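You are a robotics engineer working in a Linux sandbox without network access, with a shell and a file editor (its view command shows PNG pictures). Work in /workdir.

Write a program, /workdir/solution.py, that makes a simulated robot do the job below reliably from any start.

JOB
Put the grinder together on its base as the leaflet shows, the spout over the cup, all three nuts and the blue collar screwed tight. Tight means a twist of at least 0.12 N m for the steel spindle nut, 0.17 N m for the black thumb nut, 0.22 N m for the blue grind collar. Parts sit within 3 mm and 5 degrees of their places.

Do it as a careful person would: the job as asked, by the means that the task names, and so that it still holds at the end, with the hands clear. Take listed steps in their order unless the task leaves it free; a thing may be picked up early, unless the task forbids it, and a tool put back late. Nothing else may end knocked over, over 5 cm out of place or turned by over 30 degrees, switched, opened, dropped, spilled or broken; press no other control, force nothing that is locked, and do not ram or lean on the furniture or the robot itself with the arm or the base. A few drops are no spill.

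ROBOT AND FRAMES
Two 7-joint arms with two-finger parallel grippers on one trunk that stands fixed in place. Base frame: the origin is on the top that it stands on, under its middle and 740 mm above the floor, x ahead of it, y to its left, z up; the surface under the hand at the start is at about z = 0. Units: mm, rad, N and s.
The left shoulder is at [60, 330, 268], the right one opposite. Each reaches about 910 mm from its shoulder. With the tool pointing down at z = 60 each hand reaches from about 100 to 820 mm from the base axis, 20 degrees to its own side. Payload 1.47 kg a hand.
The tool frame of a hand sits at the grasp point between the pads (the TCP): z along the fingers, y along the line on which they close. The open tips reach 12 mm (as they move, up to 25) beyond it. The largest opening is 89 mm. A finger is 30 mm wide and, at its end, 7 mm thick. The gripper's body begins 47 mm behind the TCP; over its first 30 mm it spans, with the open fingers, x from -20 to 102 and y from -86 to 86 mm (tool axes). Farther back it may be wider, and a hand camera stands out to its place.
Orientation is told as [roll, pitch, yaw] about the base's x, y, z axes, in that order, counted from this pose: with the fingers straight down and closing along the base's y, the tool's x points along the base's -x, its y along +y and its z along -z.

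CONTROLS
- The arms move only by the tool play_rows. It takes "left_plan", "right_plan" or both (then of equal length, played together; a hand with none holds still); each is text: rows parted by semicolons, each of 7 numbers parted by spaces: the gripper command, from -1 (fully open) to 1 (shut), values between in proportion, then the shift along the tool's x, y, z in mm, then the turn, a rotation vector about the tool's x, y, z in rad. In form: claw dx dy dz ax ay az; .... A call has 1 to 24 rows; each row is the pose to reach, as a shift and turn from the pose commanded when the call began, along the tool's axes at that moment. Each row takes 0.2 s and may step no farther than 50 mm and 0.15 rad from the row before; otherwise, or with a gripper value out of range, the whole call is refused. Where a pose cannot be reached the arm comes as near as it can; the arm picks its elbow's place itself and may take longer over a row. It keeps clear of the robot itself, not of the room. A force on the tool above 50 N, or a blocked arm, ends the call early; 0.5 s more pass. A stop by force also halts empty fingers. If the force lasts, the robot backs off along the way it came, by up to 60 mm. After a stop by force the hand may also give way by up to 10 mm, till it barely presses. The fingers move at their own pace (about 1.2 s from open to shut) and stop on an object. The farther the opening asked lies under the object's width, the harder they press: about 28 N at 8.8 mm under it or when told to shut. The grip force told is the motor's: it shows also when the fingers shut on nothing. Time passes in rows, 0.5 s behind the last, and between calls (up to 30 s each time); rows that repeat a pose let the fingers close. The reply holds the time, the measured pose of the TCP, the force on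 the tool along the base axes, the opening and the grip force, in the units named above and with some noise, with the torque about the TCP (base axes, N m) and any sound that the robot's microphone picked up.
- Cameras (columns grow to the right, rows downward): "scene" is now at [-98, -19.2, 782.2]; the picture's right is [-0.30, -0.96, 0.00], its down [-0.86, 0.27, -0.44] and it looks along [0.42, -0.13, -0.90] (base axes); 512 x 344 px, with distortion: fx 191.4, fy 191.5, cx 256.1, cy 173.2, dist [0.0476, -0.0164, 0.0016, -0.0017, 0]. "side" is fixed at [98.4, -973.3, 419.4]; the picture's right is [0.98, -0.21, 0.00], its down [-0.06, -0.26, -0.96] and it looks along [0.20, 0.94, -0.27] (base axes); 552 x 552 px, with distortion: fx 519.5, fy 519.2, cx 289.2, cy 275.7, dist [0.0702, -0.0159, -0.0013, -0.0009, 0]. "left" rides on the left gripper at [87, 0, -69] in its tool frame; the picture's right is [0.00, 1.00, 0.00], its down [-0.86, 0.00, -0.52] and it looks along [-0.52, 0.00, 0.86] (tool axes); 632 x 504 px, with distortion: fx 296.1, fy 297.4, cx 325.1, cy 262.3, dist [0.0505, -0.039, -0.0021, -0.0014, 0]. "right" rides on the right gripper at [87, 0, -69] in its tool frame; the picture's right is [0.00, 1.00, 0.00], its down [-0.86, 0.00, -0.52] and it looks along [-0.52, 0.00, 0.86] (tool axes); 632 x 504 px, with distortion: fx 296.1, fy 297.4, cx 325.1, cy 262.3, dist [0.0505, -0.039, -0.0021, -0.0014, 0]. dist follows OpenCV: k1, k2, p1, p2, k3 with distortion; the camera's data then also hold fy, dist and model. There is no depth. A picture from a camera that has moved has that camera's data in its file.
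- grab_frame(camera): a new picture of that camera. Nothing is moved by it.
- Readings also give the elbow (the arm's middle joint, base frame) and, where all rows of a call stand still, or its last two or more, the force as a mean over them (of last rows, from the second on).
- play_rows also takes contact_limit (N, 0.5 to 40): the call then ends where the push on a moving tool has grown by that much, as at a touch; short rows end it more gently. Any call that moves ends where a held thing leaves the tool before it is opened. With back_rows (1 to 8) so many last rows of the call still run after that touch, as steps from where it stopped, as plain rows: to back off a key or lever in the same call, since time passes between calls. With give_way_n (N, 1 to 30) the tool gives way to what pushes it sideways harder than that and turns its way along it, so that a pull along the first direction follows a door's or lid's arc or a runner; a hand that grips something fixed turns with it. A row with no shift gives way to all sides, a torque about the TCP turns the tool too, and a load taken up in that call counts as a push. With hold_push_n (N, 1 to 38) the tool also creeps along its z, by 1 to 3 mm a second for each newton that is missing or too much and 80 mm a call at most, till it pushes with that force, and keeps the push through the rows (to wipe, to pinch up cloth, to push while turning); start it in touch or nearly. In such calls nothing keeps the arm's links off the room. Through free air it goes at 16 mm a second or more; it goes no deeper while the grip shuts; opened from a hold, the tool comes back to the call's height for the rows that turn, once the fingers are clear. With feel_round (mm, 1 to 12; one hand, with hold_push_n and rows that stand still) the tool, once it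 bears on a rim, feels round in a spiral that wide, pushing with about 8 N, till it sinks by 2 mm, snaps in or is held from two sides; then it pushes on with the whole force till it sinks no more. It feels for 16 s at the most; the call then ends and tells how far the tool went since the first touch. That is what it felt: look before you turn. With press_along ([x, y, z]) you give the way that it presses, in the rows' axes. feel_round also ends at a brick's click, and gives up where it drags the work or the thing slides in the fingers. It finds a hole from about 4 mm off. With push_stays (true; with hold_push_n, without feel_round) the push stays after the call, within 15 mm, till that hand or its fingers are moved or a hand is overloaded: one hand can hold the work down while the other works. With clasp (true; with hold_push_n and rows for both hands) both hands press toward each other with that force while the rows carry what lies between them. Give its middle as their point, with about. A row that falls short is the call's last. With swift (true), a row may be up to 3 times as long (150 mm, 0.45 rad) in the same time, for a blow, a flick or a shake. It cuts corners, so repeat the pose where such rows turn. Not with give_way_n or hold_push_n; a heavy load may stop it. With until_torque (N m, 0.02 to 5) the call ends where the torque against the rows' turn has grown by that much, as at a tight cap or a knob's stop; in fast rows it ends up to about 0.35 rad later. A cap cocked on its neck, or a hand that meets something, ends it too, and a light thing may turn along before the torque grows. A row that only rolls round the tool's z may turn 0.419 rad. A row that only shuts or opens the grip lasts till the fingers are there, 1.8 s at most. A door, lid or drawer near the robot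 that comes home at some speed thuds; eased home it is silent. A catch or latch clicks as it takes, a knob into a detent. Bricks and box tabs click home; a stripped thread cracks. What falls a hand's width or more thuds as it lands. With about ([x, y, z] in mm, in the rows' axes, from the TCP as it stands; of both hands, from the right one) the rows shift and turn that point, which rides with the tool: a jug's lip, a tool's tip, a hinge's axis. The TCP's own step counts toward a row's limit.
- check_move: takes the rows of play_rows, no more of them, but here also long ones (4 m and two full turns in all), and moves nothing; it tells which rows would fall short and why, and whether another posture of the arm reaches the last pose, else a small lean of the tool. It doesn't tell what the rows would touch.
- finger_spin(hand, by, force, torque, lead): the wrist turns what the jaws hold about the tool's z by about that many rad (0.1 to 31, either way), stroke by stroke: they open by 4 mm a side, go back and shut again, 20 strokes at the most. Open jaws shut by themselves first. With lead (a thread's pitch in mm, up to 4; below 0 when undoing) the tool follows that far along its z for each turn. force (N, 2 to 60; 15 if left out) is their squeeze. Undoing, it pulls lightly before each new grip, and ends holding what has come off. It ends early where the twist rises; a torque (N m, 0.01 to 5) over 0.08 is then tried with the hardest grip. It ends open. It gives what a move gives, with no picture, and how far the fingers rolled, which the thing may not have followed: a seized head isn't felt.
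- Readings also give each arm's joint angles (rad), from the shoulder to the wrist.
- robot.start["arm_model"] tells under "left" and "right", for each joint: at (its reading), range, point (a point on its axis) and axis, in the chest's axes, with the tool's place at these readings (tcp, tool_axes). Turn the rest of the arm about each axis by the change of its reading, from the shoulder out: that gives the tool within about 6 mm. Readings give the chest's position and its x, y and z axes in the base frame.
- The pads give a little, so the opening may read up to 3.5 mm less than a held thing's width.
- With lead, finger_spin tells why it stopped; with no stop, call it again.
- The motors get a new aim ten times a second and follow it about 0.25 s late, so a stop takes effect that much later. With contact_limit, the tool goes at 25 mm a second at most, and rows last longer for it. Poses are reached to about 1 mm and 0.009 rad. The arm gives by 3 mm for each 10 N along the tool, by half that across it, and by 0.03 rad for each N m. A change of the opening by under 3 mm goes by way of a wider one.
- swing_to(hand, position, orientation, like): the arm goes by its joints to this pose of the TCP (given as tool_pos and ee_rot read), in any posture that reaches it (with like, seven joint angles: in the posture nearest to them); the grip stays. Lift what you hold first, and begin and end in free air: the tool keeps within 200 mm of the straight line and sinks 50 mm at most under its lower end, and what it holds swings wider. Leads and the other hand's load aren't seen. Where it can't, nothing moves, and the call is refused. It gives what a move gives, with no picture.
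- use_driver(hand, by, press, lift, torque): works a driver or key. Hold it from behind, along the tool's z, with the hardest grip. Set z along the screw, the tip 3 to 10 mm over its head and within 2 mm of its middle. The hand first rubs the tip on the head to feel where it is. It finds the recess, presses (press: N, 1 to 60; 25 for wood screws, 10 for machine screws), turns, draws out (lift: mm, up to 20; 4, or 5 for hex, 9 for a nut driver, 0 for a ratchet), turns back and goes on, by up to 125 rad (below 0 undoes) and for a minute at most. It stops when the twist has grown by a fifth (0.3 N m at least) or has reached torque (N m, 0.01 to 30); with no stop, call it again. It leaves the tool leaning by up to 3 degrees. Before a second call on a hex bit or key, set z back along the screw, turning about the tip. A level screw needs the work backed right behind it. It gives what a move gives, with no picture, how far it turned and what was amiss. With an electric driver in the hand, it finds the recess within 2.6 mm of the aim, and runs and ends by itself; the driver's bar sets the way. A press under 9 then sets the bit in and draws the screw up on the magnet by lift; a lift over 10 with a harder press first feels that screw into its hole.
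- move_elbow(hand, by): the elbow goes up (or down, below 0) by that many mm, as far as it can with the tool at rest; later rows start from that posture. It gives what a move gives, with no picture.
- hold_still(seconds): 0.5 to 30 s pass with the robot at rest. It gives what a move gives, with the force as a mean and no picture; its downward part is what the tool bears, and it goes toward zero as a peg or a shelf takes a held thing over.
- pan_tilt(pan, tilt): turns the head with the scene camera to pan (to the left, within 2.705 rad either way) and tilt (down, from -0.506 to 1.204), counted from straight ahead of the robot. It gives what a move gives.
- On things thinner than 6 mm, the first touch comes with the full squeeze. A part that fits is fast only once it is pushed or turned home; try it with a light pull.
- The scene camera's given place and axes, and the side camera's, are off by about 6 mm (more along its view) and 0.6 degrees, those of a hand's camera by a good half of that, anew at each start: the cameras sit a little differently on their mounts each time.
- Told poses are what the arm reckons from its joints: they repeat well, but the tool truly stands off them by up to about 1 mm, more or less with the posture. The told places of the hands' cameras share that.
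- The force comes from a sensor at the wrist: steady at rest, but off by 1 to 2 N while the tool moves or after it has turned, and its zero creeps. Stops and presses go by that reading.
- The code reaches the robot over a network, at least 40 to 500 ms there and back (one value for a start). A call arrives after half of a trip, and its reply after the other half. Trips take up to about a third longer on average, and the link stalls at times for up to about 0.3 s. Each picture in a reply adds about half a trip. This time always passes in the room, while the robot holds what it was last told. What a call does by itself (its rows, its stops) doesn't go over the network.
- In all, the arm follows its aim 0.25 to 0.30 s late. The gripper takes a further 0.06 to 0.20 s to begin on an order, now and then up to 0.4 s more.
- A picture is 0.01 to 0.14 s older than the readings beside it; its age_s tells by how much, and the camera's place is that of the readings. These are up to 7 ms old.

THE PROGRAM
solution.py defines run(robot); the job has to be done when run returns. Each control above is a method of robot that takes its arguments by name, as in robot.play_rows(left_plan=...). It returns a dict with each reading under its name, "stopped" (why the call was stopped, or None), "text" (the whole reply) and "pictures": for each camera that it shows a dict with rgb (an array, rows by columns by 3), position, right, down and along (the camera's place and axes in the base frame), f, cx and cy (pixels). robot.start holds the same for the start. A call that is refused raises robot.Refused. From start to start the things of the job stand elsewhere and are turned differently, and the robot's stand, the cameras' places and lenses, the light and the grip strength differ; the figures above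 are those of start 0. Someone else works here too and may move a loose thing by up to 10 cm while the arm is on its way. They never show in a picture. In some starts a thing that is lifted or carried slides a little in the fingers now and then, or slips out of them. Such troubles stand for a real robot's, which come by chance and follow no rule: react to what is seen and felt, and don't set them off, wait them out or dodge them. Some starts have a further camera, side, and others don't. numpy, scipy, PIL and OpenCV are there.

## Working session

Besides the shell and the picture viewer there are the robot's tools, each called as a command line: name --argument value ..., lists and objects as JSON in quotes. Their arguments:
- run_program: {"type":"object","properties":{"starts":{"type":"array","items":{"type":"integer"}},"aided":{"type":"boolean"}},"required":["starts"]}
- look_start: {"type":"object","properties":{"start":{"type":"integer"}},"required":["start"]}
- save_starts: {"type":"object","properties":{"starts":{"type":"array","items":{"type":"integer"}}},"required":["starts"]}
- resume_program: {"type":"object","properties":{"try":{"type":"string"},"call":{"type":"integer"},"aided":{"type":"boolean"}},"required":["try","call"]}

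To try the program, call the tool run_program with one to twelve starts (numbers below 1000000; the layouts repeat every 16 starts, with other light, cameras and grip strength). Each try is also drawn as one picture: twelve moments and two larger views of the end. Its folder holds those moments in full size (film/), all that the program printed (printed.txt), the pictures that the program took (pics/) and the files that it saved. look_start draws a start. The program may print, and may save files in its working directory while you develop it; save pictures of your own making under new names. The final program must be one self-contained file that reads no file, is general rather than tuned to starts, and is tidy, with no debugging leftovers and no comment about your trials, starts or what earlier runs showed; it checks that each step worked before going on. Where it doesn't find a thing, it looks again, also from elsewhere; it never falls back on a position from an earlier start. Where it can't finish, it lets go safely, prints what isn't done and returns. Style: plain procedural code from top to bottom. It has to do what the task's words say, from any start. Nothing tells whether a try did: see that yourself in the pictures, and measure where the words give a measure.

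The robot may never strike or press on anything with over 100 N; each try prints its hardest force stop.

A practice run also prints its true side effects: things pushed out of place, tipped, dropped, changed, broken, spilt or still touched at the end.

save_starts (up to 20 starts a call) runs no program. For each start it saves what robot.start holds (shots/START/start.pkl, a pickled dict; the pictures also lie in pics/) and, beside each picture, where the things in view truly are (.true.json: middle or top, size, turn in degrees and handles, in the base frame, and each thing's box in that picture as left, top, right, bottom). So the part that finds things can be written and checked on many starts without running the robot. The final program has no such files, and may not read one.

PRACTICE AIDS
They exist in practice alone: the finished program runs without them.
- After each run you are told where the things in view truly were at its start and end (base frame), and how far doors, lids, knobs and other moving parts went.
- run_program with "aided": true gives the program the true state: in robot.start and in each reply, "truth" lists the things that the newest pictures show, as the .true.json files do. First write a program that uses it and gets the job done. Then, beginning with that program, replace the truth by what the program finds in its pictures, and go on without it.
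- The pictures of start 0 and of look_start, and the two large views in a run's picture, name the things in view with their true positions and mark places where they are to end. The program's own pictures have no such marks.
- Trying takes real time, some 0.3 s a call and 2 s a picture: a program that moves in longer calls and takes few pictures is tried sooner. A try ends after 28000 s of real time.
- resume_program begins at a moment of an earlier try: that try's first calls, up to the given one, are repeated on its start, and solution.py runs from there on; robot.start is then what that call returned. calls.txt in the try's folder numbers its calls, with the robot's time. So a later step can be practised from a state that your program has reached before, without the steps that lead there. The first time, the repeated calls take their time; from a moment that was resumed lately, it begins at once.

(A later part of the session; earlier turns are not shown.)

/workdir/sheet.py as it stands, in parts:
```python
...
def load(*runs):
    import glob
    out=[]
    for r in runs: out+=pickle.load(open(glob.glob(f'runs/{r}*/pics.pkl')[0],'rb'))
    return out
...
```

run_program --starts '[80,94,95,97,98,99,100,101,102,104,106,108]'

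```text
start 80: the program ran to its end; ended at 1650 s after 558 calls; force stops 0; side effects: none; picture: runs/036_start80/film.png
truly, at the start (base frame, mm): copper grounds cup middle [239.0, 116.0, 29.0], turned 176.0 degrees; brass bush middle [525.0, -392.0, 4.0], turned -79.0 degrees; white sweeper wheel middle [323.0, -269.0, 5.0], turned -26.0 degrees; cone burr middle [190.0, -183.0, 9.0], turned 165.0 degrees; green feed worm middle [316.0, -359.0, 6.0], turned -177.0 degrees; burr housing middle [413.0, 71.0, 28.0], turned 13.0 degrees; grey ring burr middle [302.0, 196.0, 19.0], turned 14.0 degrees; red throat seal middle [141.0, -52.0, 8.0], turned 122.0 degrees; clear bean hopper middle [226.0, -349.0, 34.0], turned 78.0 degrees; yellow finger guard middle [163.0, 180.0, 13.0], turned -107.0 degrees; black hopper lid middle [32.0, -178.0, 13.0], turned 30.0 degrees; steel spindle nut middle [383.0, -266.0, 7.0], turned 75.0 degrees; black thumb nut middle [271.0, 277.0, 8.0], turned -4.0 degrees; black thumb nut middle [126.0, -168.0, 8.0], turned 91.0 degrees; blue grind collar middle [471.0, -82.0, 16.0], turned 82.0 degrees; leaflet middle [661.0, -175.0, 133.0], turned -89.0 degrees
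truly, at the end (base frame, mm): copper grounds cup middle [266.0, -100.0, 38.0], turned 26.0 degrees; brass bush middle [350.0, -100.0, 88.0], turned 9.0 degrees; white sweeper wheel middle [350.0, -100.0, 97.0], turned -68.0 degrees; cone burr middle [350.0, -100.0, 111.0], turned 116.0 degrees; green feed worm middle [350.0, -100.0, 126.0], turned -171.0 degrees; burr housing middle [330.0, -100.0, 106.0], turned -90.0 degrees; grey ring burr middle [351.0, -101.0, 123.0], turned 36.0 degrees; red throat seal middle [350.0, -100.0, 160.0], turned 82.0 degrees; clear bean hopper middle [349.0, -99.0, 190.0], turned 85.0 degrees; yellow finger guard middle [350.0, -100.0, 202.0], turned -98.0 degrees; black hopper lid middle [349.0, -100.0, 229.0], turned -60.0 degrees; steel spindle nut middle [350.0, -100.0, 139.0], turned 74.0 degrees; black thumb nut middle [350.0, -166.0, 93.0], turned -34.0 degrees; black thumb nut middle [350.0, -34.0, 93.0], turned 68.0 degrees; blue grind collar middle [351.0, -100.0, 144.0], turned 57.0 degrees
the spindle nut bears a twist of 0.16 N m
the thumb nut bears a twist of 0.23 N m
the thumb nut bears a twist of 0.24 N m
the collar bears a twist of 0.27 N m
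the grinder is put together

start 94: the program ran to its end; ended at 1503 s after 482 calls; force stops 0; side effects: none; picture: runs/036_start94/film.png
truly, at the start (base frame, mm): copper grounds cup middle [188.0, 84.0, 29.0], turned 144.0 degrees; brass bush middle [55.0, -403.0, 4.0], turned 151.0 degrees; white sweeper wheel middle [435.0, -331.0, 5.0], turned 81.0 degrees; cone burr middle [466.0, -241.0, 9.0], turned 31.0 degrees; green feed worm middle [117.0, -244.0, 6.0], turned -91.0 degrees; burr housing middle [458.0, -1.0, 28.0], turned 91.0 degrees; grey ring burr middle [315.0, 2.0, 19.0], turned -44.0 degrees; red throat seal middle [326.0, 101.0, 8.0], turned -162.0 degrees; clear bean hopper middle [228.0, -588.0, 34.0], turned 16.0 degrees; yellow finger guard middle [453.0, 148.0, 13.0], turned -171.0 degrees; black hopper lid middle [451.0, -550.0, 13.0], turned 38.0 degrees; steel spindle nut middle [134.0, -159.0, 7.0], turned 79.0 degrees; black thumb nut middle [467.0, -141.0, 8.0], turned -74.0 degrees; black thumb nut middle [189.0, -98.0, 8.0], turned -23.0 degrees; blue grind collar middle [282.0, -391.0, 16.0], turned 151.0 degrees; grinder base middle [315.0, -200.0, 72.0], turned -90.0 degrees
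truly, at the end (base frame, mm): copper grounds cup middle [266.0, -201.0, 38.0], turned -8.0 degrees; brass bush middle [350.0, -200.0, 88.0], turned -90.0 degrees; white sweeper wheel middle [350.0, -200.0, 97.0], turned 81.0 degrees; cone burr middle [350.0, -200.0, 111.0], turned 30.0 degrees; green feed worm middle [350.0, -200.0, 126.0], turned -126.0 degrees; burr housing middle [329.0, -200.0, 106.0], turned -90.0 degrees; grey ring burr middle [350.0, -199.0, 123.0], turned -15.0 degrees; red throat seal middle [350.0, -199.0, 160.0], turned -144.0 degrees; clear bean hopper middle [350.0, -199.0, 190.0], turned 38.0 degrees; yellow finger guard middle [350.0, -200.0, 202.0], turned -158.0 degrees; black hopper lid middle [350.0, -200.0, 229.0], turned 56.0 degrees; steel spindle nut middle [350.0, -200.0, 139.0], turned 16.0 degrees; black thumb nut middle [350.0, -134.0, 93.0], turned -116.0 degrees; black thumb nut middle [350.0, -266.0, 93.0], turned -66.0 degrees; blue grind collar middle [350.0, -200.0, 144.0], turned 147.0 degrees; grinder base middle [315.0, -200.0, 72.0], turned -90.0 degrees
the spindle nut bears a twist of 0.17 N m
the thumb nut bears a twist of 0.21 N m
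the thumb nut bears a twist of 0.21 N m
the collar bears a twist of 0.27 N m
the grinder is put together

start 95: the program ran to its end; ended at 1480 s after 610 calls; force stops 0; side effects: none; picture: runs/036_start95/film.png
truly, at the start (base frame, mm): copper grounds cup middle [84.0, 142.0, 29.0], turned -58.0 degrees; brass bush middle [210.0, -340.0, 4.0], turned -135.0 degrees; white sweeper wheel middle [255.0, -488.0, 5.0], turned 33.0 degrees; cone burr middle [524.0, -234.0, 9.0], turned 10.0 degrees; green feed worm middle [233.0, -281.0, 6.0], turned -133.0 degrees; burr housing middle [497.0, 93.0, 28.0], turned 78.0 degrees; grey ring burr middle [308.0, 136.0, 19.0], turned 169.0 degrees; red throat seal middle [453.0, -67.0, 8.0], turned 159.0 degrees; clear bean hopper middle [299.0, -290.0, 34.0], turned -93.0 degrees; yellow finger guard middle [395.0, 347.0, 13.0], turned -174.0 degrees; black hopper lid middle [148.0, -178.0, 13.0], turned -123.0 degrees; steel spindle nut middle [245.0, -411.0, 7.0], turned -66.0 degrees; black thumb nut middle [172.0, -53.0, 8.0], turned 92.0 degrees; black thumb nut middle [354.0, 223.0, 8.0], turned 138.0 degrees; blue grind collar middle [410.0, -285.0, 16.0], turned -47.0 degrees; grinder base middle [315.0, -100.0, 72.0], turned -90.0 degrees
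truly, at the end (base frame, mm): copper grounds cup middle [267.0, -100.0, 38.0], turned -171.0 degrees; brass bush middle [350.0, -100.0, 88.0], turned -119.0 degrees; white sweeper wheel middle [350.0, -100.0, 97.0], turned 48.0 degrees; cone burr middle [350.0, -100.0, 111.0], turned -54.0 degrees; green feed worm middle [350.0, -100.0, 126.0], turned 177.0 degrees; burr housing middle [329.0, -99.0, 106.0], turned -90.0 degrees; grey ring burr middle [351.0, -100.0, 123.0], turned -176.0 degrees; red throat seal middle [351.0, -99.0, 160.0], turned 137.0 degrees; clear bean hopper middle [351.0, -98.0, 190.0], turned -103.0 degrees; yellow finger guard middle [350.0, -99.0, 202.0], turned -169.0 degrees; black hopper lid middle [350.0, -98.0, 229.0], turned -149.0 degrees; steel spindle nut middle [350.0, -100.0, 139.0], turned -138.0 degrees; black thumb nut middle [350.0, -34.0, 93.0], turned 35.0 degrees; black thumb nut middle [350.0, -166.0, 93.0], turned 118.0 degrees; blue grind collar middle [351.0, -99.0, 144.0], turned -70.0 degrees
the spindle nut bears a twist of 0.23 N m
the thumb nut bears a twist of 0.23 N m
the thumb nut bears a twist of 0.31 N m
the collar bears a twist of 0.47 N m
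the grinder is put together

start 97: the program ran to its end; ended at 1346 s after 472 calls; force stops 0; side effects: none; picture: runs/036_start97/film.png
truly, at the start (base frame, mm): copper grounds cup middle [285.0, 77.0, 29.0], turned 59.0 degrees; brass bush middle [373.0, -267.0, 4.0], turned 113.0 degrees; white sweeper wheel middle [192.0, -248.0, 5.0], turned 43.0 degrees; cone burr middle [477.0, -137.0, 9.0], turned 49.0 degrees; green feed worm middle [197.0, -354.0, 6.0], turned -36.0 degrees; burr housing middle [445.0, 132.0, 28.0], turned -72.0 degrees; grey ring burr middle [284.0, -259.0, 19.0], turned -4.0 degrees; red throat seal middle [142.0, -27.0, 8.0], turned -51.0 degrees; clear bean hopper middle [450.0, -307.0, 34.0], turned -88.0 degrees; yellow finger guard middle [321.0, 185.0, 13.0], turned 95.0 degrees; black hopper lid middle [334.0, -465.0, 13.0], turned -43.0 degrees; steel spindle nut middle [110.0, -223.0, 7.0], turned -130.0 degrees; black thumb nut middle [395.0, 345.0, 8.0], turned 116.0 degrees; black thumb nut middle [315.0, 275.0, 8.0], turned -144.0 degrees; blue grind collar middle [150.0, -132.0, 16.0], turned -18.0 degrees; grinder base middle [315.0, -100.0, 72.0], turned -90.0 degrees
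truly, at the end (base frame, mm): copper grounds cup middle [267.0, -100.0, 38.0], turned -102.0 degrees; white sweeper wheel middle [350.0, -100.0, 97.0], turned -1.0 degrees; cone burr middle [350.0, -100.0, 111.0], turned 2.0 degrees; green feed worm middle [350.0, -100.0, 126.0], turned -26.0 degrees; burr housing middle [329.0, -101.0, 106.0], turned -90.0 degrees; grey ring burr middle [350.0, -100.0, 123.0], turned -10.0 degrees; red throat seal middle [350.0, -101.0, 160.0], turned -92.0 degrees; clear bean hopper middle [350.0, -101.0, 190.0], turned -92.0 degrees; yellow finger guard middle [350.0, -102.0, 202.0], turned 112.0 degrees; black hopper lid middle [350.0, -101.0, 229.0], turned -29.0 degrees; steel spindle nut middle [350.0, -100.0, 139.0], turned -98.0 degrees; black thumb nut middle [350.0, -166.0, 93.0], turned 86.0 degrees; black thumb nut middle [350.0, -34.0, 93.0], turned -166.0 degrees; blue grind collar middle [350.0, -101.0, 144.0], turned -56.0 degrees
the spindle nut bears a twist of 0.17 N m
the thumb nut bears a twist of 0.25 N m
the thumb nut bears a twist of 0.31 N m
the collar bears a twist of 0.29 N m
the grinder is put together

start 98: the program ran to its end; ended at 1339 s after 477 calls; force stops 0; side effects: none; picture: runs/036_start98/film.png
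truly, at the start (base frame, mm): copper grounds cup middle [470.0, 535.0, 29.0], turned 163.0 degrees; brass bush middle [114.0, 140.0, 4.0], turned 144.0 degrees; white sweeper wheel middle [21.0, 135.0, 5.0], turned 99.0 degrees; cone burr middle [332.0, -84.0, 9.0], turned 59.0 degrees; green feed worm middle [375.0, 29.0, 6.0], turned 157.0 degrees; burr housing middle [729.0, 158.0, 28.0], turned -41.0 degrees; grey ring burr middle [359.0, 455.0, 19.0], turned 80.0 degrees; red throat seal middle [289.0, 345.0, 8.0], turned 114.0 degrees; clear bean hopper middle [175.0, -95.0, 34.0], turned -163.0 degrees; yellow finger guard middle [567.0, 502.0, 13.0], turned -87.0 degrees; black hopper lid middle [143.0, 204.0, 13.0], turned 128.0 degrees; steel spindle nut middle [289.0, -21.0, 7.0], turned -3.0 degrees; black thumb nut middle [546.0, 375.0, 8.0], turned 130.0 degrees; black thumb nut middle [473.0, 386.0, 8.0], turned -122.0 degrees; blue grind collar middle [499.0, 92.0, 16.0], turned -58.0 degrees; grinder base middle [364.0, 202.0, 72.0], turned -135.0 degrees
truly, at the end (base frame, mm): copper grounds cup middle [330.0, 236.0, 38.0], turned -55.0 degrees; brass bush middle [389.0, 177.0, 88.0], turned -164.0 degrees; cone burr middle [389.0, 176.0, 111.0], turned 6.0 degrees; burr housing middle [374.0, 192.0, 106.0], turned -135.0 degrees; grey ring burr middle [388.0, 177.0, 123.0], turned 47.0 degrees; red throat seal middle [389.0, 177.0, 160.0], turned 89.0 degrees; clear bean hopper middle [389.0, 177.0, 190.0], turned 145.0 degrees; yellow finger guard middle [388.0, 177.0, 202.0], turned -117.0 degrees; black hopper lid middle [390.0, 177.0, 229.0], turned 116.0 degrees; steel spindle nut middle [389.0, 177.0, 139.0], turned -57.0 degrees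; black thumb nut middle [342.0, 130.0, 93.0], turned 83.0 degrees; black thumb nut middle [436.0, 223.0, 93.0], turned -172.0 degrees; blue grind collar middle [389.0, 177.0, 144.0], turned -107.0 degrees; leaflet middle [546.0, -95.0, 133.0], turned -131.0 degrees
the spindle nut bears a twist of 0.23 N m
the thumb nut bears a twist of 0.22 N m
the thumb nut bears a twist of 0.26 N m
the collar bears a twist of 0.30 N m
the grinder is put together

start 99: the program ran to its end; ended at 1259 s after 484 calls; force stops 0; side effects: none; picture: runs/036_start99/film.png
truly, at the start (base frame, mm): copper grounds cup middle [148.0, 594.0, 29.0], turned -58.0 degrees; brass bush middle [71.0, 226.0, 4.0], turned -111.0 degrees; white sweeper wheel middle [259.0, -243.0, 5.0], turned 29.0 degrees; cone burr middle [418.0, 334.0, 9.0], turned -68.0 degrees; green feed worm middle [290.0, -129.0, 6.0], turned 171.0 degrees; burr housing middle [450.0, 455.0, 28.0], turned -94.0 degrees; grey ring burr middle [134.0, 166.0, 19.0], turned 167.0 degrees; red throat seal middle [184.0, 315.0, 8.0], turned -78.0 degrees; clear bean hopper middle [97.0, 58.0, 34.0], turned 29.0 degrees; yellow finger guard middle [251.0, 418.0, 13.0], turned -80.0 degrees; black hopper lid middle [209.0, 15.0, 13.0], turned 118.0 degrees; steel spindle nut middle [333.0, 63.0, 7.0], turned -119.0 degrees; black thumb nut middle [169.0, 99.0, 8.0], turned -74.0 degrees; black thumb nut middle [296.0, 355.0, 8.0], turned -51.0 degrees; blue grind collar middle [101.0, -36.0, 16.0], turned -173.0 degrees; leaflet middle [599.0, 84.0, 133.0], turned -77.0 degrees
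truly, at the end (base frame, mm): copper grounds cup middle [266.0, 199.0, 38.0], turned 85.0 degrees; brass bush middle [350.0, 200.0, 88.0], turned -130.0 degrees; white sweeper wheel middle [350.0, 200.0, 97.0], turned 16.0 degrees; cone burr middle [350.0, 200.0, 111.0], turned -90.0 degrees; green feed worm middle [349.0, 200.0, 126.0], turned 153.0 degrees; burr housing middle [329.0, 200.0, 106.0], turned -89.0 degrees; grey ring burr middle [350.0, 200.0, 123.0], turned -168.0 degrees; red throat seal middle [350.0, 200.0, 160.0], turned -80.0 degrees; clear bean hopper middle [349.0, 200.0, 190.0], turned 54.0 degrees; yellow finger guard middle [350.0, 200.0, 202.0], turned -81.0 degrees; black hopper lid middle [350.0, 200.0, 229.0], turned 147.0 degrees; steel spindle nut middle [350.0, 200.0, 139.0], turned -50.0 degrees; black thumb nut middle [350.0, 134.0, 93.0], turned -120.0 degrees; black thumb nut middle [350.0, 266.0, 93.0], turned -123.0 degrees; blue grind collar middle [350.0, 200.0, 144.0], turned 118.0 degrees; grinder base middle [315.0, 200.0, 72.0], turned -90.0 degrees
the spindle nut bears a twist of 0.17 N m
the thumb nut bears a twist of 0.21 N m
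the thumb nut bears a twist of 0.21 N m
the collar bears a twist of 0.33 N m
the grinder is put together

start 100: the program ran to its end; ended at 1215 s after 452 calls; force stops 0; side effects: none; picture: runs/036_start100/film.png
truly, at the start (base frame, mm): copper grounds cup middle [112.0, -20.0, 29.0], turned -94.0 degrees; brass bush middle [127.0, -200.0, 4.0], turned -108.0 degrees; white sweeper wheel middle [366.0, -487.0, 5.0], turned 32.0 degrees; cone burr middle [192.0, -304.0, 9.0], turned 60.0 degrees; green feed worm middle [652.0, -193.0, 6.0], turned -132.0 degrees; burr housing middle [305.0, 51.0, 28.0], turned -38.0 degrees; grey ring burr middle [410.0, -43.0, 19.0], turned -91.0 degrees; red throat seal middle [74.0, 116.0, 8.0], turned 155.0 degrees; clear bean hopper middle [498.0, -115.0, 34.0], turned 43.0 degrees; yellow finger guard middle [209.0, -115.0, 13.0], turned -65.0 degrees; black hopper lid middle [461.0, -428.0, 13.0], turned 177.0 degrees; steel spindle nut middle [412.0, -322.0, 7.0], turned 21.0 degrees; black thumb nut middle [142.0, 49.0, 8.0], turned 53.0 degrees; black thumb nut middle [183.0, -192.0, 8.0], turned 106.0 degrees; blue grind collar middle [268.0, -379.0, 16.0], turned 165.0 degrees; grinder base middle [364.0, -201.0, 72.0], turned -45.0 degrees
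truly, at the end (base frame, mm): copper grounds cup middle [331.0, -236.0, 38.0], turned 71.0 degrees; brass bush middle [389.0, -176.0, 88.0], turned -107.0 degrees; white sweeper wheel middle [389.0, -176.0, 97.0], turned 70.0 degrees; cone burr middle [389.0, -176.0, 111.0], turned 59.0 degrees; green feed worm middle [389.0, -176.0, 126.0], turned -78.0 degrees; burr housing middle [374.0, -191.0, 106.0], turned -45.0 degrees; grey ring burr middle [390.0, -176.0, 123.0], turned -86.0 degrees; red throat seal middle [390.0, -176.0, 160.0], turned -143.0 degrees; clear bean hopper middle [390.0, -176.0, 190.0], turned 51.0 degrees; yellow finger guard middle [389.0, -176.0, 202.0], turned -80.0 degrees; black hopper lid middle [390.0, -176.0, 229.0], turned -159.0 degrees; steel spindle nut middle [389.0, -177.0, 139.0], turned 97.0 degrees; black thumb nut middle [436.0, -223.0, 93.0], turned 99.0 degrees; black thumb nut middle [342.0, -130.0, 93.0], turned -78.0 degrees; blue grind collar middle [389.0, -176.0, 144.0], turned 178.0 degrees
the spindle nut bears a twist of 0.25 N m
the thumb nut bears a twist of 0.22 N m
the thumb nut bears a twist of 0.22 N m
the collar bears a twist of 0.29 N m
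the grinder is put together

start 101: the program ran to its end; ended at 1347 s after 511 calls; force stops 0; side effects: none; picture: runs/036_start101/film.png
truly, at the start (base frame, mm): copper grounds cup middle [464.0, 36.0, 29.0], turned 105.0 degrees; brass bush middle [341.0, -429.0, 4.0], turned -45.0 degrees; white sweeper wheel middle [177.0, -308.0, 5.0], turned 169.0 degrees; cone burr middle [300.0, -373.0, 9.0], turned -68.0 degrees; green feed worm middle [120.0, -135.0, 6.0], turned 172.0 degrees; burr housing middle [504.0, 217.0, 28.0], turned 142.0 degrees; grey ring burr middle [146.0, -45.0, 19.0], turned 155.0 degrees; red throat seal middle [246.0, 57.0, 8.0], turned -180.0 degrees; clear bean hopper middle [481.0, -74.0, 34.0], turned -60.0 degrees; yellow finger guard middle [115.0, 179.0, 13.0], turned -43.0 degrees; black hopper lid middle [397.0, -531.0, 13.0], turned 57.0 degrees; steel spindle nut middle [465.0, -267.0, 7.0], turned 108.0 degrees; black thumb nut middle [230.0, 336.0, 8.0], turned -145.0 degrees; black thumb nut middle [259.0, 277.0, 8.0], turned 6.0 degrees; blue grind collar middle [392.0, -291.0, 16.0], turned -95.0 degrees; grinder base middle [315.0, -100.0, 72.0], turned -90.0 degrees
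truly, at the end (base frame, mm): copper grounds cup middle [265.0, -100.0, 38.0], turned -62.0 degrees; brass bush middle [350.0, -100.0, 88.0], turned -42.0 degrees; white sweeper wheel middle [350.0, -101.0, 97.0], turned 157.0 degrees; cone burr middle [350.0, -100.0, 111.0], turned -57.0 degrees; green feed worm middle [350.0, -100.0, 126.0], turned -75.0 degrees; burr housing middle [328.0, -100.0, 106.0], turned -90.0 degrees; grey ring burr middle [350.0, -100.0, 123.0], turned 115.0 degrees; red throat seal middle [350.0, -99.0, 160.0], turned -169.0 degrees; clear bean hopper middle [350.0, -99.0, 190.0], turned -80.0 degrees; yellow finger guard middle [351.0, -99.0, 202.0], turned 24.0 degrees; black hopper lid middle [350.0, -98.0, 229.0], turned 77.0 degrees; steel spindle nut middle [350.0, -100.0, 139.0], turned 108.0 degrees; black thumb nut middle [350.0, -166.0, 93.0], turned -168.0 degrees; black thumb nut middle [350.0, -34.0, 93.0], turned -15.0 degrees; blue grind collar middle [349.0, -100.0, 144.0], turned -109.0 degrees
the spindle nut bears a twist of 0.18 N m
the thumb nut bears a twist of 0.28 N m
the thumb nut bears a twist of 0.27 N m
the collar bears a twist of 0.27 N m
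the grinder is put together

start 102: the program ran to its end; ended at 1220 s after 480 calls; force stops 0; side effects: none; picture: runs/036_start102/film.png
truly, at the start (base frame, mm): copper grounds cup middle [177.0, -45.0, 29.0], turned -162.0 degrees; brass bush middle [218.0, -325.0, 4.0], turned 172.0 degrees; white sweeper wheel middle [206.0, -408.0, 5.0], turned 67.0 degrees; cone burr middle [331.0, -323.0, 9.0], turned 143.0 degrees; green feed worm middle [157.0, -292.0, 6.0], turned 124.0 degrees; burr housing middle [439.0, 168.0, 28.0], turned 116.0 degrees; grey ring burr middle [183.0, 284.0, 19.0], turned -97.0 degrees; red throat seal middle [169.0, 156.0, 8.0], turned -131.0 degrees; clear bean hopper middle [309.0, -420.0, 34.0], turned -140.0 degrees; yellow finger guard middle [286.0, 147.0, 13.0], turned 113.0 degrees; black hopper lid middle [474.0, -127.0, 13.0], turned 113.0 degrees; steel spindle nut middle [538.0, -424.0, 7.0], turned 80.0 degrees; black thumb nut middle [206.0, 28.0, 8.0], turned 152.0 degrees; black thumb nut middle [473.0, 18.0, 8.0], turned 75.0 degrees; blue grind collar middle [464.0, -277.0, 16.0], turned 164.0 degrees; grinder base middle [315.0, -100.0, 72.0], turned -90.0 degrees
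truly, at the end (base frame, mm): copper grounds cup middle [266.0, -100.0, 38.0], turned -15.0 degrees; brass bush middle [350.0, -100.0, 88.0], turned 169.0 degrees; white sweeper wheel middle [350.0, -100.0, 97.0], turned 106.0 degrees; cone burr middle [350.0, -100.0, 111.0], turned 118.0 degrees; green feed worm middle [349.0, -100.0, 126.0], turned 44.0 degrees; burr housing middle [329.0, -100.0, 106.0], turned -90.0 degrees; grey ring burr middle [350.0, -101.0, 123.0], turned -84.0 degrees; red throat seal middle [349.0, -100.0, 160.0], turned -60.0 degrees; clear bean hopper middle [349.0, -101.0, 190.0], turned -132.0 degrees; yellow finger guard middle [349.0, -101.0, 202.0], turned 128.0 degrees; black hopper lid middle [349.0, -101.0, 229.0], turned 87.0 degrees; steel spindle nut middle [350.0, -100.0, 139.0], turned 137.0 degrees; black thumb nut middle [350.0, -166.0, 93.0], turned 128.0 degrees; black thumb nut middle [350.0, -34.0, 93.0], turned 85.0 degrees; blue grind collar middle [350.0, -101.0, 144.0], turned 144.0 degrees
the spindle nut bears a twist of 0.19 N m
the thumb nut bears a twist of 0.30 N m
the thumb nut bears a twist of 0.22 N m
the collar bears a twist of 0.27 N m
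the grinder is put together

start 104: the program ran to its end; ended at 1451 s after 580 calls; force stops 0; side effects: none; picture: runs/036_start104/film.png
truly, at the start (base frame, mm): copper grounds cup middle [183.0, 170.0, 29.0], turned 3.0 degrees; brass bush middle [452.0, -83.0, 4.0], turned -176.0 degrees; white sweeper wheel middle [336.0, -272.0, 5.0], turned 86.0 degrees; cone burr middle [271.0, -296.0, 9.0], turned -93.0 degrees; green feed worm middle [378.0, -362.0, 6.0], turned -39.0 degrees; burr housing middle [451.0, 119.0, 28.0], turned 72.0 degrees; grey ring burr middle [299.0, 95.0, 19.0], turned -68.0 degrees; red throat seal middle [348.0, 339.0, 8.0], turned 82.0 degrees; clear bean hopper middle [411.0, -518.0, 34.0], turned 138.0 degrees; yellow finger guard middle [201.0, 79.0, 13.0], turned 107.0 degrees; black hopper lid middle [250.0, -441.0, 13.0], turned 117.0 degrees; steel spindle nut middle [362.0, -422.0, 7.0], turned -169.0 degrees; black thumb nut middle [243.0, 214.0, 8.0], turned 141.0 degrees; black thumb nut middle [299.0, 175.0, 8.0], turned -18.0 degrees; blue grind collar middle [89.0, -141.0, 16.0], turned -54.0 degrees; grinder base middle [315.0, -100.0, 72.0], turned -90.0 degrees
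truly, at the end (base frame, mm): copper grounds cup middle [265.0, -101.0, 38.0], turned -8.0 degrees; white sweeper wheel middle [350.0, -100.0, 97.0], turned 52.0 degrees; cone burr middle [350.0, -100.0, 111.0], turned -103.0 degrees; green feed worm middle [350.0, -100.0, 126.0], turned -33.0 degrees; burr housing middle [329.0, -101.0, 106.0], turned -89.0 degrees; grey ring burr middle [349.0, -101.0, 123.0], turned -46.0 degrees; red throat seal middle [350.0, -100.0, 160.0], turned 79.0 degrees; clear bean hopper middle [350.0, -101.0, 190.0], turned 154.0 degrees; yellow finger guard middle [350.0, -101.0, 202.0], turned 134.0 degrees; black hopper lid middle [350.0, -100.0, 229.0], turned 135.0 degrees; steel spindle nut middle [350.0, -100.0, 139.0], turned -164.0 degrees; black thumb nut middle [350.0, -166.0, 93.0], turned 143.0 degrees; black thumb nut middle [350.0, -34.0, 93.0], turned -33.0 degrees; blue grind collar middle [350.0, -101.0, 144.0], turned -136.0 degrees
the spindle nut bears a twist of 0.20 N m
the thumb nut bears a twist of 0.24 N m
the thumb nut bears a twist of 0.23 N m
the collar bears a twist of 0.54 N m
the grinder is put together

start 106: the program ran to its end; ended at 1344 s after 496 calls; force stops 0; side effects: none; picture: runs/036_start106/film.png
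truly, at the start (base frame, mm): copper grounds cup middle [195.0, 416.0, 29.0], turned 124.0 degrees; brass bush middle [112.0, 131.0, 4.0], turned -121.0 degrees; white sweeper wheel middle [402.0, -183.0, 5.0], turned 160.0 degrees; cone burr middle [63.0, -164.0, 9.0], turned 114.0 degrees; green feed worm middle [244.0, -242.0, 6.0], turned -78.0 degrees; burr housing middle [433.0, 226.0, 28.0], turned -90.0 degrees; grey ring burr middle [140.0, 49.0, 19.0], turned -5.0 degrees; red throat seal middle [481.0, 383.0, 8.0], turned -71.0 degrees; clear bean hopper middle [450.0, -292.0, 34.0], turned 87.0 degrees; yellow finger guard middle [187.0, 184.0, 13.0], turned 107.0 degrees; black hopper lid middle [309.0, -151.0, 13.0], turned 118.0 degrees; steel spindle nut middle [250.0, -327.0, 7.0], turned 146.0 degrees; black thumb nut middle [316.0, 158.0, 8.0], turned 6.0 degrees; black thumb nut middle [183.0, 335.0, 8.0], turned -97.0 degrees; blue grind collar middle [173.0, -89.0, 16.0], turned -101.0 degrees; leaflet middle [638.0, 85.0, 133.0], turned -98.0 degrees
truly, at the end (base frame, mm): copper grounds cup middle [267.0, 1.0, 38.0], turned -65.0 degrees; brass bush middle [350.0, 0.0, 88.0], turned -69.0 degrees; cone burr middle [350.0, 0.0, 111.0], turned 58.0 degrees; green feed worm middle [350.0, 0.0, 126.0], turned -81.0 degrees; burr housing middle [329.0, -1.0, 106.0], turned -90.0 degrees; grey ring burr middle [351.0, -1.0, 123.0], turned 35.0 degrees; red throat seal middle [351.0, 0.0, 160.0], turned -113.0 degrees; clear bean hopper middle [351.0, 0.0, 190.0], turned 81.0 degrees; yellow finger guard middle [352.0, 0.0, 202.0], turned 145.0 degrees; black hopper lid middle [351.0, -1.0, 229.0], turned 173.0 degrees; steel spindle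 nut middle [350.0, 0.0, 139.0], turned 145.0 degrees; black thumb nut middle [350.0, 66.0, 93.0], turned -56.0 degrees; black thumb nut middle [350.0, -66.0, 93.0], turned -121.0 degrees; blue grind collar middle [350.0, -1.0, 144.0], turned -141.0 degrees
the spindle nut bears a twist of 0.24 N m
the thumb nut bears a twist of 0.26 N m
the thumb nut bears a twist of 0.24 N m
the collar bears a twist of 0.33 N m
the grinder is put together

start 108: the program ran to its end; ended at 1336 s after 480 calls; force stops 0; side effects: none; picture: runs/036_start108/film.png
truly, at the start (base frame, mm): copper grounds cup middle [257.0, 210.0, 29.0], turned -171.0 degrees; brass bush middle [406.0, -75.0, 4.0], turned 134.0 degrees; white sweeper wheel middle [130.0, 35.0, 5.0], turned -173.0 degrees; cone burr middle [449.0, -15.0, 9.0], turned -178.0 degrees; green feed worm middle [224.0, -194.0, 6.0], turned -159.0 degrees; burr housing middle [383.0, 210.0, 28.0], turned 72.0 degrees; grey ring burr middle [402.0, -191.0, 19.0], turned -36.0 degrees; red throat seal middle [251.0, 331.0, 8.0], turned 118.0 degrees; clear bean hopper middle [337.0, -330.0, 34.0], turned 38.0 degrees; yellow finger guard middle [25.0, 221.0, 13.0], turned -102.0 degrees; black hopper lid middle [184.0, -449.0, 13.0], turned 51.0 degrees; steel spindle nut middle [185.0, -324.0, 7.0], turned -64.0 degrees; black thumb nut middle [408.0, 54.0, 8.0], turned 11.0 degrees; black thumb nut middle [273.0, 135.0, 8.0], turned -78.0 degrees; blue grind collar middle [296.0, -223.0, 16.0], turned 93.0 degrees; grinder base middle [265.0, -50.0, 72.0], turned -90.0 degrees
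truly, at the end (base frame, mm): copper grounds cup middle [216.0, -49.0, 38.0], turned 28.0 degrees; brass bush middle [300.0, -50.0, 88.0], turned 120.0 degrees; white sweeper wheel middle [300.0, -50.0, 97.0], turned -166.0 degrees; cone burr middle [300.0, -50.0, 111.0], turned 133.0 degrees; green feed worm middle [300.0, -50.0, 126.0], turned -165.0 degrees; burr housing middle [279.0, -51.0, 106.0], turned -90.0 degrees; grey ring burr middle [300.0, -50.0, 123.0], turned -47.0 degrees; red throat seal middle [300.0, -50.0, 160.0], turned 116.0 degrees; clear bean hopper middle [300.0, -50.0, 190.0], turned 38.0 degrees; yellow finger guard middle [300.0, -49.0, 202.0], turned -17.0 degrees; black hopper lid middle [301.0, -50.0, 229.0], turned 60.0 degrees; steel spindle nut middle [300.0, -50.0, 139.0], turned -55.0 degrees; black thumb nut middle [300.0, 16.0, 93.0], turned 1.0 degrees; black thumb nut middle [300.0, -116.0, 93.0], turned -79.0 degrees; blue grind collar middle [301.0, -51.0, 144.0], turned 47.0 degrees
the spindle nut bears a twist of 0.19 N m
the thumb nut bears a twist of 0.22 N m
the thumb nut bears a twist of 0.28 N m
the collar bears a twist of 0.41 N m
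the grinder is put together
```

```bash
cd /workdir; cmp solution.py sol_036_final.py && echo same; ls runs/036_start95 runs/036_start95/film | head -40; ls runs/036_start95/pics | head -5; ls runs/036_start95/pics | wc -l; sed -n '100,104p' runs/036_start95/calls.txt; cat runs/036_start95/printed.txt; f=$(ls runs/036_start95/pics/*.json | sed -n 30p); cat $f | head -c 900
```

```text
same
runs/036_start95:
calls.txt
film
film.png
pics
printed.txt
solution.py

runs/036_start95/film:
00_0s.png
01_43s.png
02_87s.png
03_149s.png
04_208s.png
05_294s.png
06_408s.png
07_570s.png
08_813s.png
09_1094s.png
10_1310s.png
11_1480s.png
000_left.json
000_left.png
000_right.json
000_right.png
000_scene.json
324
100 179.9 s play_rows
101 179.9 s check_move
102 181.6 s play_rows
103 183.6 s play_rows
104 183.7 s grab_frame
the spindle nut bears a twist of 0.23 N m
the thumb nut bears a twist of 0.23 N m
the thumb nut bears a twist of 0.31 N m
the collar bears a twist of 0.47 N m
the grinder is put together
{"position": [283.5, 60.9, 129.4], "right": [-0.5447, -0.8387, -0.0023], "down": [-0.7186, 0.4652, 0.517], "along": [-0.4325, 0.2833, -0.856], "f": 296.1, "cx": 325.1, "cy": 262.3, "fy": 297.4, "dist": [0.0505, -0.039, -0.0021, -0.0014, 0], "model": "radial", "age_s": 0.045}
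```

View /workdir/runs/036_start98/film.png

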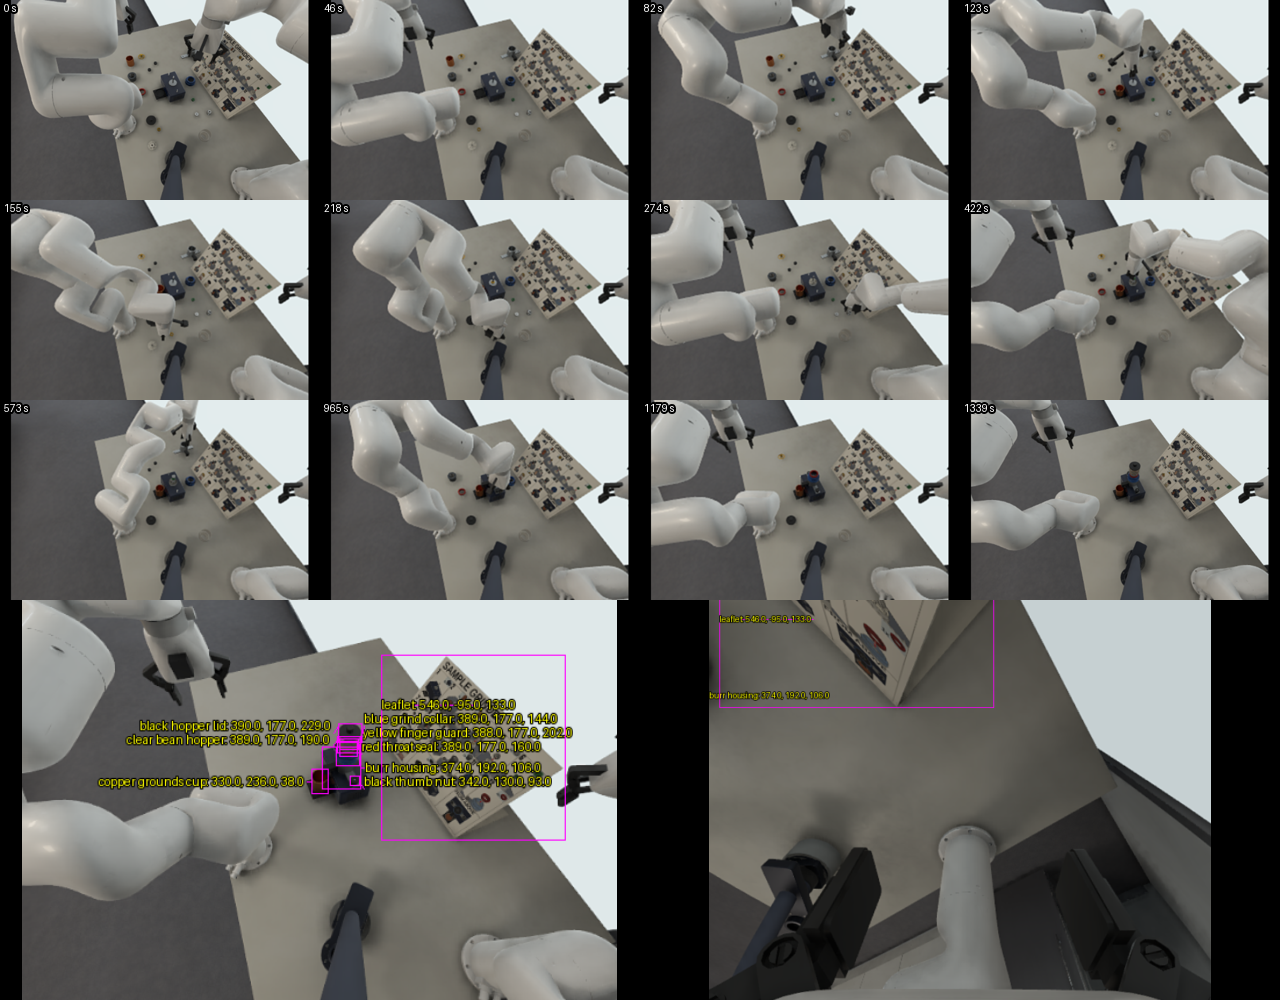

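```bash
cd /workdir && cat > t_36.py <<'E'
import glob,json,sys,os,numpy as np
for d in sorted(glob.glob(f'runs/{sys.argv[1]}_start*'),key=lambda d:int(d.split('start')[1])):
    P=[(os.path.basename(f)[:-5],json.load(open(f))) for f in sorted(glob.glob(d+'/pics/*.json'))]
    P=[(n,j) for n,j in P if not n.startswith('000')]
    z=np.array([j['position'][2] for n,j in P]); high=z>370
    first=next(i for i in range(len(z)) if z[i]<200)
    groups=[]
    for i in range(first,len(z)):
        if high[i]:
            if groups and groups[-1][-1]==i-1: groups[-1].append(i)
            else: groups.append([i])
    print(d[5:],len(P),[(P[g[0]][0],len(g)) for g in groups])
E
python3 t_36.py 036; python3 t_36.py 035 | grep "88\|89\|93\|86"
```

```text
036_start80 148 [('126_right', 1), ('417_right', 2), ('581_right', 2)]
036_start94 130 [('093_right', 11)]
036_start95 158 [('127_right', 2), ('232_right', 2), ('320_right', 2)]
036_start97 121 []
036_start98 130 [('263_left', 1), ('455_left', 7)]
036_start99 125 []
036_start100 123 []
036_start101 128 []
036_start102 126 []
036_start104 157 [('075_left', 2), ('214_right', 2), ('259_right', 2)]
036_start106 131 []
036_start108 125 []
035_start86 128 []
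035_start88 158 [('131_right', 2), ('187_right', 2), ('394_left', 2), ('469_left', 2)]
035_start89 132 [('454_left', 2), ('499_right', 2)]
035_start93 121 [('072_right', 2), ('437_right', 1)]
```

```bash
cd /workdir && cat > t_36v.py <<'E'
import glob,os,cv2,numpy as np
rows=[]
for run,n,offs in(('80','417',(-2,-1,2,3)),('80','581',(-2,-1,2,3)),('95','127',(-2,-1,2,3)),('95','232',(-2,-1,2,3)),('95','320',(-2,-1,2,3)),('104','075',(-2,-1,2,3)),('104','214',(-2,-1,2,3)),('104','259',(-2,-1,2,3)),('94','093',(-2,-1,11,12)),('98','455',(-2,-1,7,8))):
    P=sorted(glob.glob(f'runs/036_start{run}/pics/*.png')); i=next(k for k,p in enumerate(P) if os.path.basename(p).startswith(n))
    ims=[]
    for o in offs:
        im=cv2.resize(cv2.imread(P[i+o])[40:440,116:516],(230,230),interpolation=cv2.INTER_AREA)
        cv2.putText(im,run+' '+os.path.basename(P[i+o])[:5],(3,14),0,.5,(0,255,255),1); ims.append(im)
    rows.append(np.hstack(ims))
cv2.imwrite('v/a.png',np.hstack([np.vstack(rows[:5]),np.vstack(rows[5:])]))
E
python3 t_36v.py
```

```text
(no output)
```

View /workdir/v/a.png

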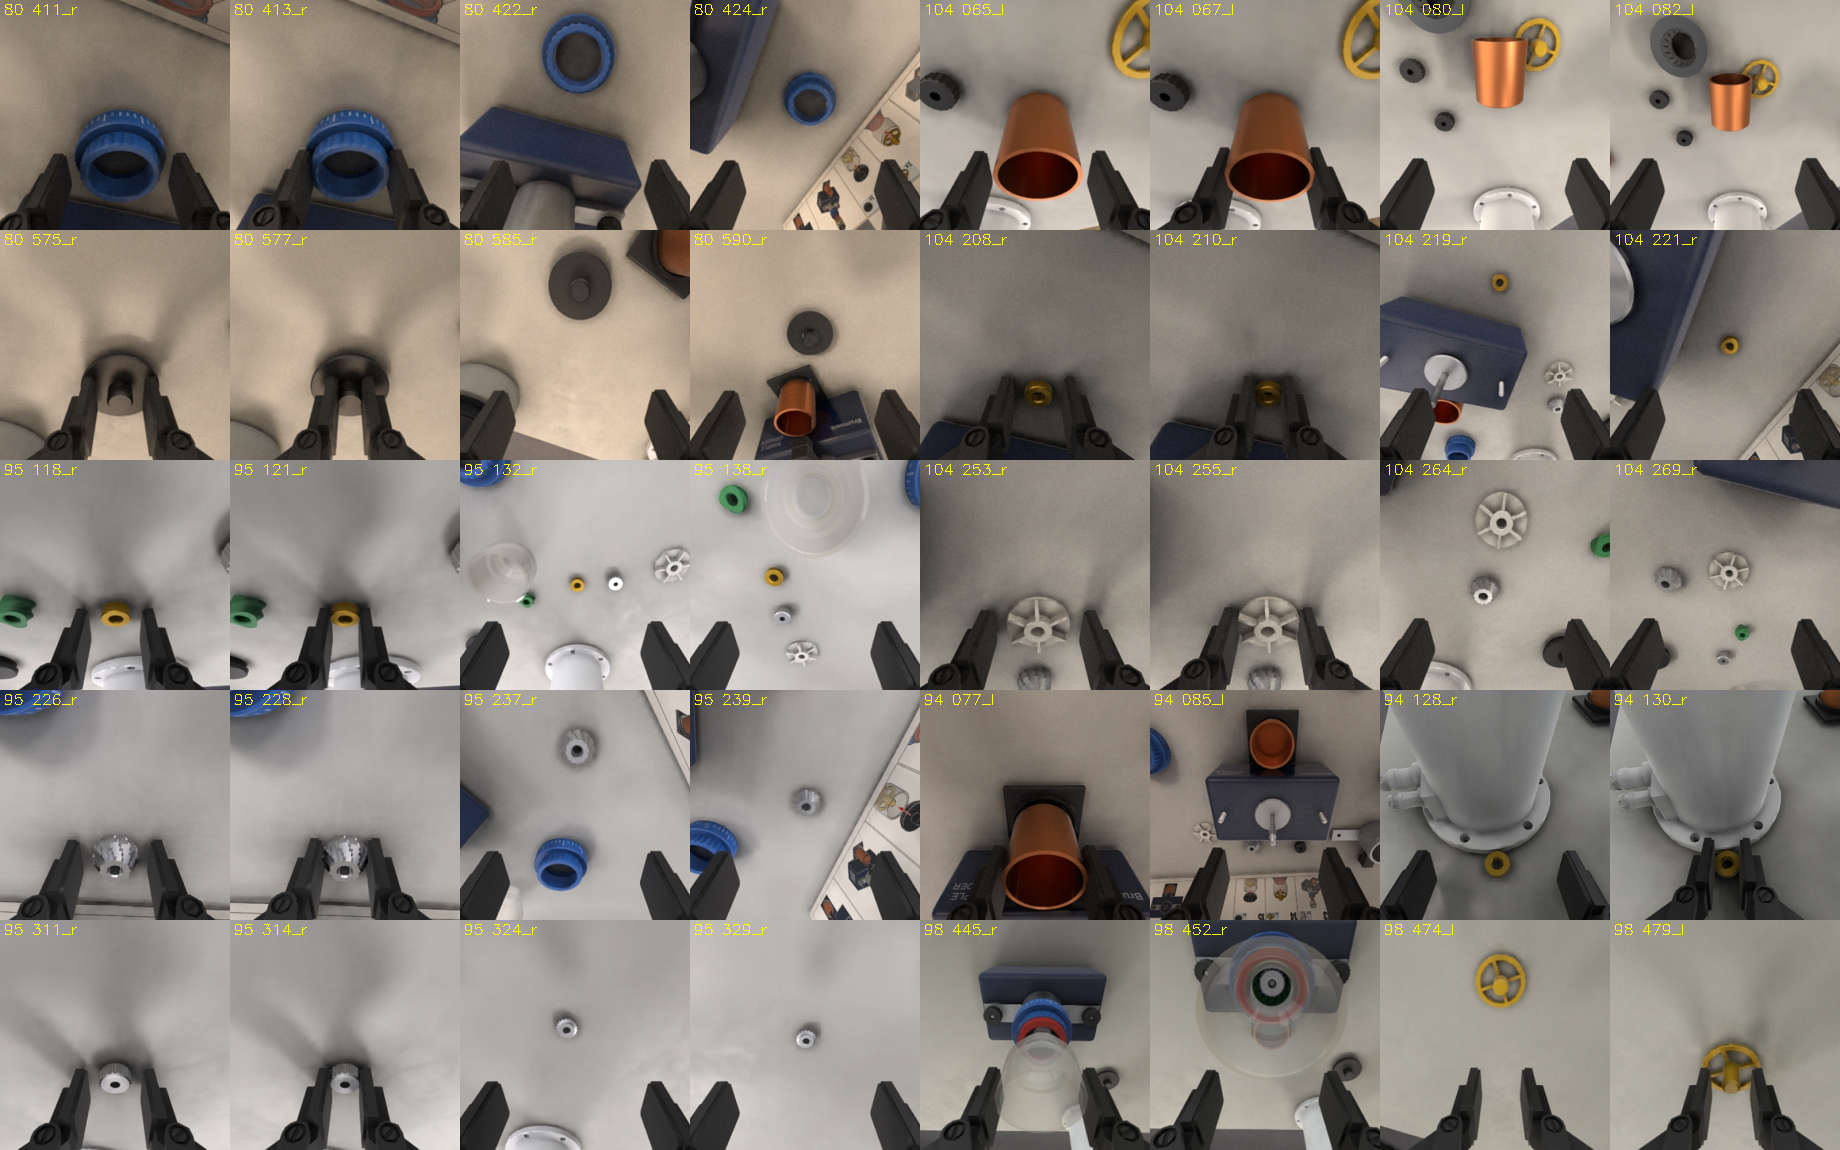

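```bash
cd /workdir && cmp solution.py sol_036_final.py && echo identical && python3 -m py_compile solution.py && echo compiles && wc -l solution.py && grep -nE "open\(|pickle|np\.load|imread|imwrite|truth" solution.py | head
```

```text
identical
compiles
1702 solution.py
```

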